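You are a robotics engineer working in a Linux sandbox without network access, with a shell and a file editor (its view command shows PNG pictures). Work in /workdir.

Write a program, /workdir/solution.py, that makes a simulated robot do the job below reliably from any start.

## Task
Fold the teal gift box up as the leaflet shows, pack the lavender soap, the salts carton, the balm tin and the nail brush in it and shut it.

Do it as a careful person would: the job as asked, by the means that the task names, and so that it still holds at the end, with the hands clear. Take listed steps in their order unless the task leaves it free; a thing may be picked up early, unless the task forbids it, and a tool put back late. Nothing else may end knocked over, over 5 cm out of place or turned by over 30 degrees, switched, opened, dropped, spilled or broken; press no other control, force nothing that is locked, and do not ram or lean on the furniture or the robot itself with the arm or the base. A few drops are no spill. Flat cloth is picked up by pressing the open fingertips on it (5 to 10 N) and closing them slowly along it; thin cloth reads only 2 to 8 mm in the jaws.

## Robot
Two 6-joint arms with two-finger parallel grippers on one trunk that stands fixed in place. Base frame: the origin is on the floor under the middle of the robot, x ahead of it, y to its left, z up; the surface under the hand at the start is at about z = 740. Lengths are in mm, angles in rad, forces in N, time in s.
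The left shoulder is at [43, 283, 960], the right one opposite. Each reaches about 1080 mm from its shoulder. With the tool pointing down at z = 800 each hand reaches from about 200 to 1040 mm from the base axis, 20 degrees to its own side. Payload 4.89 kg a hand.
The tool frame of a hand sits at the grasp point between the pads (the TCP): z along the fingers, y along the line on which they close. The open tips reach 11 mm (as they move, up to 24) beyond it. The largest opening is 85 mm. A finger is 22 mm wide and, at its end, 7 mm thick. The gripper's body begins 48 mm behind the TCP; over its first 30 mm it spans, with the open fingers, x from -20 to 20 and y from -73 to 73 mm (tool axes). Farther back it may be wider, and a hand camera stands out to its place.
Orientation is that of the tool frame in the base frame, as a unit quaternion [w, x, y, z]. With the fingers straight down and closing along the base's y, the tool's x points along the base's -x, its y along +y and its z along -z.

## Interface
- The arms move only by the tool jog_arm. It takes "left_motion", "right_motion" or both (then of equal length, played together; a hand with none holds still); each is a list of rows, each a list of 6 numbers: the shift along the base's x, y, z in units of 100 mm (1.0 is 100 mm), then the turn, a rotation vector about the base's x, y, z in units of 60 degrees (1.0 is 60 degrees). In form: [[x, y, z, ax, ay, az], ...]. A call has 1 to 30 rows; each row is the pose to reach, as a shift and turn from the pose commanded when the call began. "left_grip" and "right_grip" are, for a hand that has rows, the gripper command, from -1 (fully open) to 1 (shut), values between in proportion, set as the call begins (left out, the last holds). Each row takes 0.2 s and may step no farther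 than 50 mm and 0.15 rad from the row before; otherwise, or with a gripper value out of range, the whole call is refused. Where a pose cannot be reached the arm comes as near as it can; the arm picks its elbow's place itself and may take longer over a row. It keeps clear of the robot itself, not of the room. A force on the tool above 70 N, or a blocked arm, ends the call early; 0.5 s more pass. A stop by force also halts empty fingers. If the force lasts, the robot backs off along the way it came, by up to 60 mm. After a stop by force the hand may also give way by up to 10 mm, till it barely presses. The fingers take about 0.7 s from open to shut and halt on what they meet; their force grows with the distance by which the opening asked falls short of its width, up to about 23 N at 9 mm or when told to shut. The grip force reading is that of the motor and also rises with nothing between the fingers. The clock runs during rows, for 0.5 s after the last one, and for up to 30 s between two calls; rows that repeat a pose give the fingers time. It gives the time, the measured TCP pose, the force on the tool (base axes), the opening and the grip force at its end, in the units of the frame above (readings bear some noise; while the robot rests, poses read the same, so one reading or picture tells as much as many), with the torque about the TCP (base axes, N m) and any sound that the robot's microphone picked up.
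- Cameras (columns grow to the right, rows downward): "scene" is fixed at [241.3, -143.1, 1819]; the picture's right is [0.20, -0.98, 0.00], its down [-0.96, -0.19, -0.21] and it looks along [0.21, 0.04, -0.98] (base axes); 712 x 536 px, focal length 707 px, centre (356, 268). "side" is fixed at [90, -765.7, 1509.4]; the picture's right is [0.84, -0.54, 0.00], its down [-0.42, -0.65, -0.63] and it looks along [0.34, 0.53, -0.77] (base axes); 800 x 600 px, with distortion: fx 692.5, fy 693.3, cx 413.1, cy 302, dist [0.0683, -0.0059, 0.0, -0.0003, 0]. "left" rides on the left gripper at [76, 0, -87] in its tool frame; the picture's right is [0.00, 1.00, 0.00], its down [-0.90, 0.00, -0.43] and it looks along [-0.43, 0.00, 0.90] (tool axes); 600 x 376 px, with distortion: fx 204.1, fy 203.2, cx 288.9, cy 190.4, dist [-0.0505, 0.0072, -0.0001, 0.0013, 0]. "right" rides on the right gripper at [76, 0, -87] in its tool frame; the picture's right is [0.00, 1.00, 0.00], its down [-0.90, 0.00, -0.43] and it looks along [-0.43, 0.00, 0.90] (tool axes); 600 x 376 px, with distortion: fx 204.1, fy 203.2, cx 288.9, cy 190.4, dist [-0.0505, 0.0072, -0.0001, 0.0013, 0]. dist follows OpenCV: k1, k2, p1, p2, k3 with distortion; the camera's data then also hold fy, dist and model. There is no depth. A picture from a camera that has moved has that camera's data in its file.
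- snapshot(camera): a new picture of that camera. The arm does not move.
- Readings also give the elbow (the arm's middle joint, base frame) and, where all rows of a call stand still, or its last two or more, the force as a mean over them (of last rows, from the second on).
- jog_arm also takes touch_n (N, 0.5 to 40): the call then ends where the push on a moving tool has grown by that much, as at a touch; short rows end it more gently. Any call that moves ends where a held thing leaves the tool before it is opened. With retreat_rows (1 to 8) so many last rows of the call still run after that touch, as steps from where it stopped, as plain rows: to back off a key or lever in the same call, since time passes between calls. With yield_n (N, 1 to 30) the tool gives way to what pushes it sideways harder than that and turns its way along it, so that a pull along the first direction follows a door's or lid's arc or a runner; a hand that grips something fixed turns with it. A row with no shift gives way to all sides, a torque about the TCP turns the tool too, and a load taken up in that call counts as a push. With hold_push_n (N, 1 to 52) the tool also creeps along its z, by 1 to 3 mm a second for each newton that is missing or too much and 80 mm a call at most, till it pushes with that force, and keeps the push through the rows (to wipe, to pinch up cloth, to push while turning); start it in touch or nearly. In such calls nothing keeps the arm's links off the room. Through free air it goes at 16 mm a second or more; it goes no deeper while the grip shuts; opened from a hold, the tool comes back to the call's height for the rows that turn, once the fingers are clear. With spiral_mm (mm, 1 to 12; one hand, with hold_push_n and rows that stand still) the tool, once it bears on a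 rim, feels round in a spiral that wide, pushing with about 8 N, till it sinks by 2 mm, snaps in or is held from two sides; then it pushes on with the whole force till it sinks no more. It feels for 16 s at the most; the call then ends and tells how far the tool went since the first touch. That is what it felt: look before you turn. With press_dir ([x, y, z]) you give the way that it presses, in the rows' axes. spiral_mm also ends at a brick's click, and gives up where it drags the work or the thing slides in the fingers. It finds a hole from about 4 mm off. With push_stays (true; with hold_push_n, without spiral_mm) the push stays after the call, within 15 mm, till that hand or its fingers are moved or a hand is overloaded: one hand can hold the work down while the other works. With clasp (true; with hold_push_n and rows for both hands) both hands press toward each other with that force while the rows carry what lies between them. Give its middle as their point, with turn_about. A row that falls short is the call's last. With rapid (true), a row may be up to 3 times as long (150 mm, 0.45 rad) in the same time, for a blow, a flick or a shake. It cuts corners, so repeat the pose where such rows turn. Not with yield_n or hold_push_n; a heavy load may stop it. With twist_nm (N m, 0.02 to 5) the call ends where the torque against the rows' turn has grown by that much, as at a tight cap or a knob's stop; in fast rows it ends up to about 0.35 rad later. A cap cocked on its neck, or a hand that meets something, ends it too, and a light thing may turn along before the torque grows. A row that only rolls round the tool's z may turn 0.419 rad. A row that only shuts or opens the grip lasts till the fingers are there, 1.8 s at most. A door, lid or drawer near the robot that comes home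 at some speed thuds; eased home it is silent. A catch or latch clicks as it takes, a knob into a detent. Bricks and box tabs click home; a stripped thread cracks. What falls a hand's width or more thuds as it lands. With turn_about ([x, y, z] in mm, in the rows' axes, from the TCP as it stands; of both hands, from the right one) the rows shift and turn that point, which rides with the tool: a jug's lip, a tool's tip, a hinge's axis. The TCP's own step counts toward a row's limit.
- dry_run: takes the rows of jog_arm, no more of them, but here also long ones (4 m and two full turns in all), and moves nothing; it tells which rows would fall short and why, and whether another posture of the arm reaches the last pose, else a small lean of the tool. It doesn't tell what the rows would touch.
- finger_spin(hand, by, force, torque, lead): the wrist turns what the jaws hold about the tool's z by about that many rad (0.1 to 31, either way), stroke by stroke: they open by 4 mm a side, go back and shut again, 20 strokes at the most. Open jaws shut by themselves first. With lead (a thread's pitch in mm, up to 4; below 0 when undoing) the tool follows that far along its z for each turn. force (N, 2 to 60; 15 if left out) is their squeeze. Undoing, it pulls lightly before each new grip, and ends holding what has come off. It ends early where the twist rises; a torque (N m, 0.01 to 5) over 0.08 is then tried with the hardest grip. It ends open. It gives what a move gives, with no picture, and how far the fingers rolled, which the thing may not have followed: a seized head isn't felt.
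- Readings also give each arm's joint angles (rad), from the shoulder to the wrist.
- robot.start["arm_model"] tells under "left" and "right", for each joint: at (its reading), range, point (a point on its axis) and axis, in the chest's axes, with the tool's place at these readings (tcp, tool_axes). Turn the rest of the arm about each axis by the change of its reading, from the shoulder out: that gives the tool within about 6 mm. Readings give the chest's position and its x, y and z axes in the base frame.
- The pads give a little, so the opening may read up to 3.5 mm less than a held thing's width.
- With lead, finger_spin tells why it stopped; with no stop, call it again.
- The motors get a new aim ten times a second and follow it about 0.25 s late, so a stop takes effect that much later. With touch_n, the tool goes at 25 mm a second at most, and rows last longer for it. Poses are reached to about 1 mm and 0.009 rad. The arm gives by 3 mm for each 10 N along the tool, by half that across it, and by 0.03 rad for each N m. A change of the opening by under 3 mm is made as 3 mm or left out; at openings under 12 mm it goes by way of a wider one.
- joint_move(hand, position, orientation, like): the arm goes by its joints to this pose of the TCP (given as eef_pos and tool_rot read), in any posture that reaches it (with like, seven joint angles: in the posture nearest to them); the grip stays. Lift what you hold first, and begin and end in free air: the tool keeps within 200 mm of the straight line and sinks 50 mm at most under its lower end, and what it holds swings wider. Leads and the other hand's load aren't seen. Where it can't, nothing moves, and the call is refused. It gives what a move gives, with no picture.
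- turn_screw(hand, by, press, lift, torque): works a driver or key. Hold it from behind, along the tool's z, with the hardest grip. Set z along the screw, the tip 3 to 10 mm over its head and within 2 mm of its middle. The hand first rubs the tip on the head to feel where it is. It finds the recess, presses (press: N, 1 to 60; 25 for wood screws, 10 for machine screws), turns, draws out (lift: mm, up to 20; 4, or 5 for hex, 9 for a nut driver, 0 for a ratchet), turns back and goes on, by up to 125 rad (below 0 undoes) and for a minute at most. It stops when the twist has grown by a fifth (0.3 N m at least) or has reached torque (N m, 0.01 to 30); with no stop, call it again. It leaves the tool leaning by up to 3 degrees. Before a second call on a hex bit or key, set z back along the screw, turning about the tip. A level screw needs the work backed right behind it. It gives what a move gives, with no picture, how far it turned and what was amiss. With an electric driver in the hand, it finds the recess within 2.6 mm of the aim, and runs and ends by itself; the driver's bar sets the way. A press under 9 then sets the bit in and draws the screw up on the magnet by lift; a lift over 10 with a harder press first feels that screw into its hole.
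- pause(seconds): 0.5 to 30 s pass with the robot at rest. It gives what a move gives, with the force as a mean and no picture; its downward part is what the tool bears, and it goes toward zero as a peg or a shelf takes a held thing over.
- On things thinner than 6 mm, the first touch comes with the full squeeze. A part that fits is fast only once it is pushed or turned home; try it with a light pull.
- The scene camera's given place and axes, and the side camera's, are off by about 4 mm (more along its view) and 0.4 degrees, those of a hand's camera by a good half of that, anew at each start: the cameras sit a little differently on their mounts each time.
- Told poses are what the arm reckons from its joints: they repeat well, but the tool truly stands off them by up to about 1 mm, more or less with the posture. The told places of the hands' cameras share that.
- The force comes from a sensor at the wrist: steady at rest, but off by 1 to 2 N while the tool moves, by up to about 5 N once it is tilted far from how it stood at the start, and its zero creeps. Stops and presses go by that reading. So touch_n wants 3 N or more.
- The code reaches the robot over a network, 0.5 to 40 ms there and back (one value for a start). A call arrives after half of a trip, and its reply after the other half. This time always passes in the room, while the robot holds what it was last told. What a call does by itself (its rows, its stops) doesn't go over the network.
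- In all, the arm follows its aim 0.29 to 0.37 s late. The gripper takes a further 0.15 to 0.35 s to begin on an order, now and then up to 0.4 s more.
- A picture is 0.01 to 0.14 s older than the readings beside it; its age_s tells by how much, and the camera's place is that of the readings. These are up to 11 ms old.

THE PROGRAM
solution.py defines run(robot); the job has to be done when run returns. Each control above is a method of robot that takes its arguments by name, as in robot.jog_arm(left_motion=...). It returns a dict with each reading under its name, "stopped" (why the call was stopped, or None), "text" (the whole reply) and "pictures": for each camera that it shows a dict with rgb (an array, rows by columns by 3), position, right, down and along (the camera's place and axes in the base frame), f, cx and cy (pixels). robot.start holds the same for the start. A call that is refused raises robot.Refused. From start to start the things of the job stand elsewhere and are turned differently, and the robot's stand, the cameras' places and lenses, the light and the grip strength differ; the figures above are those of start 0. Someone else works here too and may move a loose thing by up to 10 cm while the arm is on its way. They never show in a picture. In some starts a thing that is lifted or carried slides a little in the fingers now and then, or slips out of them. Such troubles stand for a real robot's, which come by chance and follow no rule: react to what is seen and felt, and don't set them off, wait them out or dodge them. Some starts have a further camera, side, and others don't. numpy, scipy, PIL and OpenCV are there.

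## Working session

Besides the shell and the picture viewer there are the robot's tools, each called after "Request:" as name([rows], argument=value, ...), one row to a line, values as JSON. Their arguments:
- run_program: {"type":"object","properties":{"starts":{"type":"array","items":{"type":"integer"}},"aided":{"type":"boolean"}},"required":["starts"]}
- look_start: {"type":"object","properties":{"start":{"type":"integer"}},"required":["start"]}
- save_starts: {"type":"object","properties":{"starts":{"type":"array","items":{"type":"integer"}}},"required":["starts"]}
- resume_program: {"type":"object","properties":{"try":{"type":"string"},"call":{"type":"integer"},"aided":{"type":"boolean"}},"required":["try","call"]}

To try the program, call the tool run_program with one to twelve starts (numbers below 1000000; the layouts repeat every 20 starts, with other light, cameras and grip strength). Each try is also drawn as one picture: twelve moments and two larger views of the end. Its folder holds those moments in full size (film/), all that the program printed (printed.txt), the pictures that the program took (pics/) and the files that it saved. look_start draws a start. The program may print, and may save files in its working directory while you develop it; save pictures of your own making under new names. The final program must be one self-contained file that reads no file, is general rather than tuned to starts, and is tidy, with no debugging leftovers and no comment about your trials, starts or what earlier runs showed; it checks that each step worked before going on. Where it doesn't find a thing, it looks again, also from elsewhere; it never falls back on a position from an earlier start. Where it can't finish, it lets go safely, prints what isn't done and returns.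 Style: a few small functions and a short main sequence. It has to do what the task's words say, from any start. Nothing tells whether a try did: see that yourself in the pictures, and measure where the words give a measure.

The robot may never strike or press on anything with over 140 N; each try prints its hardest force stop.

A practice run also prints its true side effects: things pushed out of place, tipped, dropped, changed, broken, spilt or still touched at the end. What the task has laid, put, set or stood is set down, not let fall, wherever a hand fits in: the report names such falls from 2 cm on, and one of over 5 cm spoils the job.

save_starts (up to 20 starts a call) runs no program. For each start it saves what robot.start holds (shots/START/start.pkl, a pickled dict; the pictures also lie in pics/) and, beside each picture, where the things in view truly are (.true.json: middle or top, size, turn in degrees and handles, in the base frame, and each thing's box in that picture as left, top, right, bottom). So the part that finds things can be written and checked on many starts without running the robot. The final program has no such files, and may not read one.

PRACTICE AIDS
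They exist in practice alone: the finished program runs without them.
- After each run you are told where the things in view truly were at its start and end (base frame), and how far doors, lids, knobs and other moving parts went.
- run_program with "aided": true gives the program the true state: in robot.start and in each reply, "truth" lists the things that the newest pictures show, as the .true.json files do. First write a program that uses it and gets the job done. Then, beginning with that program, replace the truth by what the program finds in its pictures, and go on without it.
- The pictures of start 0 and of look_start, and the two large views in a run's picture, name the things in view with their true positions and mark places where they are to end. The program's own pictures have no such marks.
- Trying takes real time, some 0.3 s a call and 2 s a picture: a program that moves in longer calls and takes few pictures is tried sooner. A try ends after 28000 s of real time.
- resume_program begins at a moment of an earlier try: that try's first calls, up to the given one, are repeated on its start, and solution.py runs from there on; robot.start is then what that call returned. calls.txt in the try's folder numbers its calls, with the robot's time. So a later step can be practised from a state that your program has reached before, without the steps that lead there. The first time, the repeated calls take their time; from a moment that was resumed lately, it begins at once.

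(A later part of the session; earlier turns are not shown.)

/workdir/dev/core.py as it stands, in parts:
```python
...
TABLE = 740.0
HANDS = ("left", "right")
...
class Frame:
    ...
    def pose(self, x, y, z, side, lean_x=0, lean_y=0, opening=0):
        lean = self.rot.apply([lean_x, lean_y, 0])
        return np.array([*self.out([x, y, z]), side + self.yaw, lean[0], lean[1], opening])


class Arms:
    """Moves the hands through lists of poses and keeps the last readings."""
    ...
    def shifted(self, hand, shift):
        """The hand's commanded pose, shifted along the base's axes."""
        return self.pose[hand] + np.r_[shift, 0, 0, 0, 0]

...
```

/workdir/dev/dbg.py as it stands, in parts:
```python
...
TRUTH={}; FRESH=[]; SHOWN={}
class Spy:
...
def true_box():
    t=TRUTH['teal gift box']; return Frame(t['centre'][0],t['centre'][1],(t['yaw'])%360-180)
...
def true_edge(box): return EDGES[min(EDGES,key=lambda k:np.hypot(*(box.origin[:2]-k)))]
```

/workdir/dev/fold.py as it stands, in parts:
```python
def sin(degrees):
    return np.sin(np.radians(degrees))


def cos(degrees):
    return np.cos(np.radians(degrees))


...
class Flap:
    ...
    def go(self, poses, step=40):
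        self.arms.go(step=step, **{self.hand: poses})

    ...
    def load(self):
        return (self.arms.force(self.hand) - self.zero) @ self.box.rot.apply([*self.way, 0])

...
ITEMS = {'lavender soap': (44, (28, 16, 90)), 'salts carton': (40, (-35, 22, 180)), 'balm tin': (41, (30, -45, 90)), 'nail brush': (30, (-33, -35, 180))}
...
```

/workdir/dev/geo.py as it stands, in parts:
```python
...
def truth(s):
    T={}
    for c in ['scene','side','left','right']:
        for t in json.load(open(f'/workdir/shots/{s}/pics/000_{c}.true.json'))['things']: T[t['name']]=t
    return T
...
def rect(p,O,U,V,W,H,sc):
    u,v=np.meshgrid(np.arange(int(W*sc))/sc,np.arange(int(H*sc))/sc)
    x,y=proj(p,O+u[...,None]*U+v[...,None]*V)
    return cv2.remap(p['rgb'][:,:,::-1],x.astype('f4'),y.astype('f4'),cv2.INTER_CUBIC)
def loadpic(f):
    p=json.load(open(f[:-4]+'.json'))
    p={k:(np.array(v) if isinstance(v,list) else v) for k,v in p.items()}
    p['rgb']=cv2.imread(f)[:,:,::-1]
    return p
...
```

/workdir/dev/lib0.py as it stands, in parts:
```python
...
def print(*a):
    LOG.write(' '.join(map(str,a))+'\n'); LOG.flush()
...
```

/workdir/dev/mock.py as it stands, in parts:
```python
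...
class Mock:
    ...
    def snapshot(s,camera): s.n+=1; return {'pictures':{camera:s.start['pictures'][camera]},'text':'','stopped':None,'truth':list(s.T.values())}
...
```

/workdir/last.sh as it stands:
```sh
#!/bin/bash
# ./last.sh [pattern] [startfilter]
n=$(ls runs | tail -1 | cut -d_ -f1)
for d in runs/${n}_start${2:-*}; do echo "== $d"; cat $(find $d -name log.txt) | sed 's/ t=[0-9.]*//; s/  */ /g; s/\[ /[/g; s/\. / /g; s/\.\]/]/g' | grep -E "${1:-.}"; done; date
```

```bash
cd /workdir && ./last.sh . 17 | awk '/\[BACK\]/{n=1} n' | head -24 | cut -c1-230; ./last.sh . 10 | awk '/EAR/{n++} n>=4' | head -20 | cut -c1-120;  ./last.sh . 16 | awk '/EAR/{n++} n>=4' | head -9 | cut -c1-120; ./last.sh "stopped|reach" | cut -c1-110
```

```text
[BACK] #191 r:75,-299,240 F0,-1,0 top=82 rfe=90 iw=97 rs=89 fw=90 lfe=90 rbe=90 ls=90 flap=81 lbe=90
[took lavender soap] #193 l:-41,187,8 F0,0,-1 w44
 #194 ['stopped in row 6 (left hand): the held thing left the tool; the commanded pose is now the measured one'] [-0.1, 1.3, -0.3] [0.3, -0.3, -0.5]
[set] #196 l:28,16,10 F0,1,0 w37
[left] #198 l:28,16,110 F0,1,0 w50
 lavender soap [-40 188 10] -149.0 0
[took salts carton] #200 l:66,230,7 F0,0,0 w40
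[set] #202 l:-35,22,11 F0,0,0 w40
[left] #204 l:-35,22,110 F0,0,0 w46
 salts carton [-34 22 13] 180.0 0
[took balm tin] #206 l:9,308,8 F0,0,4 w39
[set] #208 l:30,-45,10 F0,0,0 w36
[left] #210 l:30,-45,110 F0,0,-1 w48
 balm tin [18 294 10] 104.0 0
[took nail brush] #212 l:-94,311,7 F0,1,0 w30
[set] #214 l:-33,-35,11 F0,0,1 w30
[left] #216 l:-33,-34,110 F-1,1,0 w36
 nail brush [-33 -35 13] 0.0 0
[held] #220 l:-38,83,57 F-1,0,16
[bw70] #222 r:22,-120,187 F0,-1,-1 w56 l:-38,83,57 F-1,0,15 lid=3
[bw90] #223 r:21,-57,195 F0,-1,0 w56 l:-38,83,56 F-1,0,15 lid=6
[lid30] #224 r:22,7,177 F0,-2,0 w57 l:-38,83,56 F-1,0,16 lid=28
[lid45] #225 r:22,35,156 F0,-2,0 w56 l:-38,83,56 F-1,0,16 lid=44
[lid60] #226 r:22,56,122 F0,0,0 w56 l:-38,83,56 F-1,0,15 lid=58
[EAR] #80 l:-42,-78,79 F0,0,0 w26 rbe=90 rs=90 lbe=90 ls=90 rfe=90
[held] #85 r:-0,-38,5 F-3,-3,34
[preload 5.0] #87 l:-0,199,-1 F-1,13,10
[prised] #88 l:-0,181,46 F0,6,2 iw=15 top=30 fw=5
[rest] #89 l:-0,205,24 F0,0,0 iw=-0 top=10 fw=0
[engaged 4.5] #92 l:0,198,1 F-1,10,1
[prised] #94 l:0,144,88 F1,2,0 iw=9 top=25 fw=43
[rest] #95 l:0,199,47 F0,0,0 iw=-0 top=10 fw=16
[preload 11.0] #99 l:0,192,-1 F0,12,8 iw=4 top=17 fw=10
[prised] #100 l:0,174,43 F0,1,0 iw=3 top=15 fw=31
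[rest] #101 l:0,205,23 F0,0,0 top=12 fw=18
[engaged 12.7] #106 l:0,190,1 F-1,8,3 iw=4 top=18 fw=15
[prised] #108 l:0,141,81 F1,2,0 iw=6 top=21 fw=50
[rest] #109 l:0,199,47 F0,0,0 iw=0 top=11 fw=21
[90] #112 l:0,118,91 F-1,2,0 w56 iw=6 top=20 fw=81
[over] #113 l:1,72,55 F1,1,3 w56 top=77 iw=12 fw=90
[down] #117 l:0,76,18 F0,-2,3 w56 top=98 iw=44
[42] #118 l:0,77,13 F-1,-1,3 w43 iw=56
[pinched] #119 l:0,76,13 F-2,-4,5 w19 box(1,2,0) iw=84 fw=89 top=82
[pinched] #121 l:0,81,11 F0,2,2 w9 box(1,2,0) iw=109 top=71
[EAR] #83 l:-42,-77,80 F0,-1,0 w26 rbe=90 rs=90 lbe=90 ls=90 rfe=90
[held] #88 r:1,-38,5 F0,-2,34
[preload 5.0] #90 l:-1,200,-1 F-2,13,8
[prised] #91 l:-0,181,47 F1,5,3 iw=14 top=26 fw=8
[rest] #92 l:-0,207,24 F0,-1,1 iw=-0 top=8 fw=0
[engaged 4.5] #96 l:-0,199,1 F1,9,1
[prised] #98 l:-0,145,88 F1,0,0 fw=2
[rest] #99 l:-0,199,47 F0,-1,1
[preload 6.3] #102 l:-1,198,-1 F-3,13,9
== runs/018_start0
== runs/018_start10
 #162 ['stopped in row 5 (right hand): the force on the tool passed its limit at 70 N (the readings are from a
TROUBLE far_flaps the arm was stopped: stopped in row 5 (right hand): the force on the tool passed its limit a
== runs/018_start13
 #93 ['stopped in row 3 (right hand): the force on the tool passed its limit at 70 N (the readings are from af
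TROUBLE front the arm was stopped: stopped in row 3 (right hand): the force on the tool passed its limit at 70
== runs/018_start16
 #122 ['stopped in row 4 (right hand): the force on the tool passed its limit at 70 N (the readings are from a
TROUBLE front the arm was stopped: stopped in row 4 (right hand): the force on the tool passed its limit at 70
== runs/018_start17
 #194 ['stopped in row 6 (left hand): the held thing left the tool; the commanded pose is now the measured one
 #233 ['stopped in row 1 (right hand): the held thing left the tool; the commanded pose is now the measured on
 #236 ["stopped in row 3 (right hand): the force on the tool changed by as much as was asked; the commanded po
== runs/018_start18
 #228 ['stopped in row 1 (right hand): the held thing left the tool; the commanded pose is now the measured on
 #231 ["stopped in row 3 (right hand): the force on the tool changed by as much as was asked; the commanded po
== runs/018_start4
 #235 ['stopped in row 1 (right hand): the held thing left the tool; the commanded pose is now the measured on
 #238 ["stopped in row 3 (right hand): the force on the tool changed by as much as was asked; the commanded po
== runs/018_start7
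 #212 ["left hand out of reach, approached as far as the arm can: row 25 (row 25: the arm would meet the robot
TROUBLE pack the arm was stopped: out of reach
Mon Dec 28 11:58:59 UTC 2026
```

```bash
cd /workdir
python3 - <<'E'
import sys; sys.path.insert(0,'dev')
from geo import *
ims=[]
for s in range(20):
    p=loadpic(f'shots/{s}/pics/000_scene.png')
    im=rect(p,np.array([800,520,740.]),np.array([0,-1,0.]),np.array([-1,0,0.]),1280,700,0.25)
    cv2.putText(im,str(s),(4,16),0,.6,(0,0,255),2); ims.append(im)
cv2.imwrite('v/a.png',np.vstack([np.hstack(ims[i:i+4]) for i in range(0,20,4)]))
for s in range(20):
    T=truth(s); o=[]
    for n in ('lavender soap','salts carton','balm tin','nail brush'):
        if n in T:
            c=T[n]['centre']; d=np.hypot(c[0]-60,c[1]-420)
            if d<330: o.append((n,c[:2],T[n]['yaw'],round(d)))
    if o: print(s,o)
E
```

```text
1 [('nail brush', [370.0, 320.0], 85.0, 326)]
7 [('nail brush', [322.0, 352.0], 101.0, 271)]
9 [('lavender soap', [291.0, 201.0], 81.0, 318), ('salts carton', [377.0, 381.0], -48.0, 319)]
12 [('balm tin', [277.0, 190.0], 50.0, 316)]
13 [('nail brush', [277.0, 216.0], -21.0, 298)]
15 [('balm tin', [306.0, 247.0], 39.0, 301)]
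16 [('lavender soap', [327.0, 318.0], 83.0, 286)]
17 [('nail brush', [286.0, 241.0], -84.0, 288)]
```

View /workdir/v/a.png

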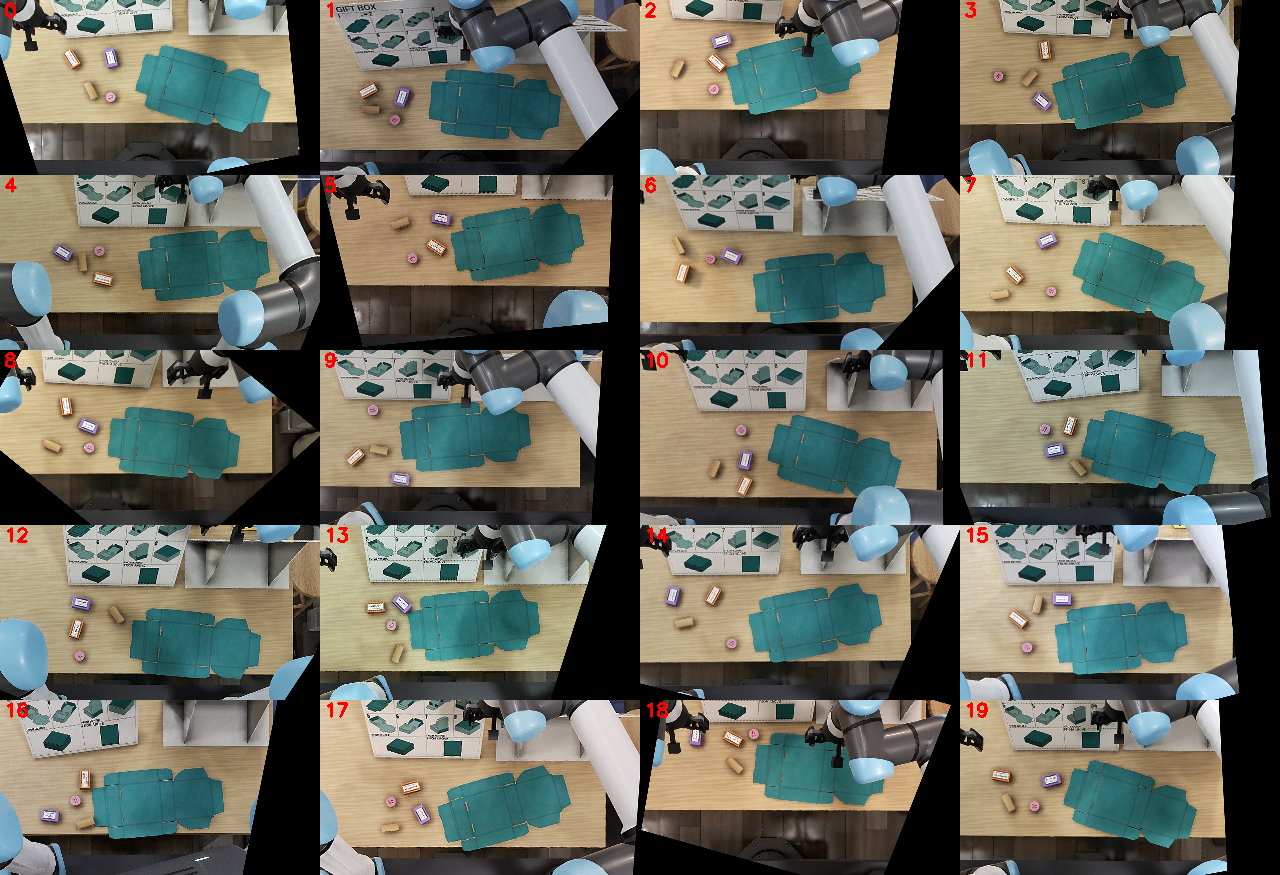

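```bash
cd /workdir && grep -h "passed its limit\|blocked" runs/*/log.txt runs/*/printed.txt | cut -c1-420 | sort | uniq | head -12; python3 - <<'E'
import pickle
s=pickle.load(open('/workdir/shots/3/start.pkl','rb'))
print(s.keys()); print({k:(v.shape if hasattr(v,'shape') else v) for k,v in s['pictures']['left'].items()})
for n in range(20):
    s=pickle.load(open(f'/workdir/shots/{n}/start.pkl','rb')); print([round(v) for v in s['left_eef_pos']],[round(v) for v in s['right_eef_pos']],[round(v,2) for v in s['left_tool_rot'][1:3]],round(s['pictures']['left']['f']),end=' | ')
E
```

```text
    ['stops so far: 1, the hardest at 84 N', 'stopped in row 6 (right hand): the force on the tool passed its limit at 84 N (the readings are from after the stop); the commanded pose is now the measured one']
   #122 ['stopped in row 4 (right hand): the force on the tool passed its limit at 70 N (the readings are from after the stop); the commanded pose is now the measured one'] [0.1, 0.9, 1.7] [0.5, -1.1, 0.9]
   #162 ['stopped in row 5 (right hand): the force on the tool passed its limit at 70 N (the readings are from after the stop); the commanded pose is now the measured one'] [-0.1, -0.2, 2.3] [0.0, 0.6, 3.3]
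   #229 ['stopped in row 6 (right hand): the force on the tool passed its limit at 85 N (the readings are from after the stop); the commanded pose is now the measured one']
   #72 ['stopped in row 7 (left hand): the force on the tool passed its limit at 70 N (the readings are from after the stop); the commanded pose is now the measured one']
   #91 ['stopped in row 3 (right hand): the force on the tool passed its limit at 70 N (the readings are from after the stop); the commanded pose is now the measured one'] [0.2, -0.4, -0.2] [-0.9, 1.0, 0.9]
   #93 ['stopped in row 3 (right hand): the force on the tool passed its limit at 70 N (the readings are from after the stop); the commanded pose is now the measured one'] [-0.4, 0.1, 0.3] [0.8, -2.1, 1.6]
<run_path>.Trouble: the arm was stopped: stopped in row 7 (left hand): the force on the tool passed its limit at 70 N (the readings are from after the stop); the commanded pose is now the measured one
STOP stopped in row 6 (right hand): the force on the tool passed its limit at 84 N (the readings are from after the stop); the commanded pose is now the measured one
TROUBLE far_flaps the arm was stopped: stopped in row 5 (right hand): the force on the tool passed its limit at 70 N (the readings are from after the stop); the commanded pose is now the measured one
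TROUBLE front the arm was stopped: stopped in row 3 (right hand): the force on the tool passed its limit at 70 N (the readings are from after the stop); the commanded pose is now the measured one
TROUBLE front the arm was stopped: stopped in row 4 (right hand): the force on the tool passed its limit at 70 N (the readings are from after the stop); the commanded pose is now the measured one
dict_keys(['stopped', 'text', 'clock', 'left_eef_pos', 'left_tool_rot', 'left_wrist_force', 'left_ft_torque', 'left_width', 'left_finger_force', 'left_joint angles', 'left_elbow', 'right_eef_pos', 'right_tool_rot', 'right_wrist_force', 'right_ft_torque', 'right_width', 'right_finger_force', 'right_joint angles', 'right_elbow', 'chest position', 'chest axes', 'pictures', 'arm_model'])
{'position': (3,), 'right': (3,), 'down': (3,), 'along': (3,), 'f': 204.1, 'cx': 288.9, 'cy': 190.4, 'fy': 203.2, 'dist': (5,), 'model': 'radial', 'age_s': 0.114, 'rgb': (376, 600, 3)}
[576, 220, 991] [637, -293, 1058] [0.0, 1.0] 204 | [621, 504, 1066] [559, -45, 1080] [0.0, 1.0] 204 | [630, 470, 1030] [559, -42, 1016] [0.0, 1.0] 204 | [596, 521, 1050] [641, -86, 983] [0.0, 1.0] 204 | [675, 294, 1046] [598, -133, 1026] [0.0, 1.0] 204 | [583, 207, 1012] [698, -395, 1024] [0.0, 1.0] 204 | [604, 429, 981] [650, -154, 1016] [0.0, 1.0] 204 | [605, 396, 1058] [596, -70, 987] [0.0, 1.0] 204 | [544, 414, 998] [551, -104, 1016] [0.0, 1.0] 204 | [502, 531, 986] [560, -11, 1016] [0.0, 1.0] 204 | [573, 265, 1042] [547, -316, 1000] [0.0, 1.0] 204 | [587, 267, 1062] [609, -238, 1049] [0.0, 1.0] 204 | [675, 294, 1057] [608, -240, 1029] [0.0, 1.0] 204 | [509, 447, 1000] [558, -50, 980] [0.0, 1.0] 204 | [546, 369, 1034] [551, -107, 1058] [0.0, 1.0] 204 | [559, 480, 1053] [559, -34, 1069] [0.0, 1.0] 204 | [543, 398, 1060] [557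, -55, 1067] [0.0, 1.0] 204 | [677, 432, 1008] [551, -100, 1052] [0.0, 1.0] 204 | [571, 246, 1032] [535, -166, 1034] [0.0, 1.0] 204 | [510, 388, 979] [555, -77, 1016] [0.0, 1.0] 204 | 
```

```bash
cd /workdir && cat > dev/e9.py <<'E'
import pickle
def run(robot):
    arms = Arms(Spy(robot)); box = true_box(); edge = true_edge(box); data = []
    def snap(tag, cam='left'):
        r = arms.robot.snapshot(camera=cam); data.append((tag, r['pictures'][cam], dict(TRUTH), edge))
    up = {h: arms.shifted(h, [0, 0, 1075 - arms.pose[h][2]]) for h in HANDS}
    arms.go(left=[up['left'], np.array([420, 30, 1075, 180, 0, 0, 0]), np.array([420, 30, 1000, 180, 0, 0, 0])],
            right=[up['right'], np.array([420, -520, 1075, 180, 0, 0, 0]), np.array([420, -520, 1000, 180, 0, 0, 0])])
    snap('survey'); snap('scene', 'scene'); snap('rsurvey', 'right')
    x = min(box.origin[0], edge + 190); y = max(box.origin[1] - 50, -260)
    for tag, p in (('a', (x + 41, y, 930, 180)), ('b', (x - 41, y, 930, 0)), ('c', (x, y + 120, 880, 90))):
        arms.go(left=np.array([*p, 0, 0, 0])); snap(tag)
    arms.go(left=np.array([edge + 230, 200, 930, 180, 0, 0, 0])); snap('items')
    for name, (width, _) in ITEMS.items():
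        t = TRUTH[name]; heading = 180 if name == 'balm tin' else (t['yaw'] - 70) % 180 + 70
        c = np.array(t['centre'][:2]) + np.random.uniform(-6, 6, 2); lean = np.zeros(2)
        if np.hypot(*(c - [60, 420])) < 310:
            axis = np.array([cos(heading), sin(heading)]); lean = 22 * axis * np.sign(axis @ (c - [60, 420]))
        arms.go(left=np.array([*c, TABLE + 90, heading, *lean, width + 14])); snap(name)
    pickle.dump(data, open('data.pkl', 'wb'))
E
cat dev/core.py dev/dbg.py dev/fold.py dev/e9.py > solution.py; WARN=15 python3 dev/mock.py 0,1,2,3,4,5,6,7,8,9,10,11,12,13,14,15,16,17,18,19 2>&1 | grep -v "^---" | head -20
python3 - <<'E'
import sys; sys.path.insert(0,'dev')
from geo import *
S={'lavender soap':(72,44),'salts carton':(70,40),'balm tin':(41,41),'nail brush':(70,30)}
def pts(t,l,w,off=0):
    a=np.radians(t['yaw']); R=np.array([[np.cos(a),-np.sin(a)],[np.sin(a),np.cos(a)]])
    g=np.stack(np.meshgrid(np.linspace(-l/2,l/2,20),np.linspace(-w/2,w/2,20)),-1).reshape(-1,2)
    if l==w: g=g[np.linalg.norm(g,axis=1)<=l/2+.5]
    return g@R.T+t['centre'][:2],R
for s in range(20):
    T=truth(s); N=[n for n in S if n in T]; o=[]
    for i,n in enumerate(N):
        if n=='balm tin': continue
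        _,R=pts(T[n],*S[n]); m=99
        for k in N[i+1:]:
            q=(pts(T[k],*S[k])[0]-T[n]['centre'][:2])@R; q=q[np.abs(q[:,0])<14]
            if len(q): m=min(m,np.abs(q[:,1]).min()-S[n][1]/2)
        if m<35: o.append((n,round(m)))
    if o or len(N)<4: print(s,o,len(N))
E
```

```text
  run:447 run:447 #1 l-boat -5 finger
```

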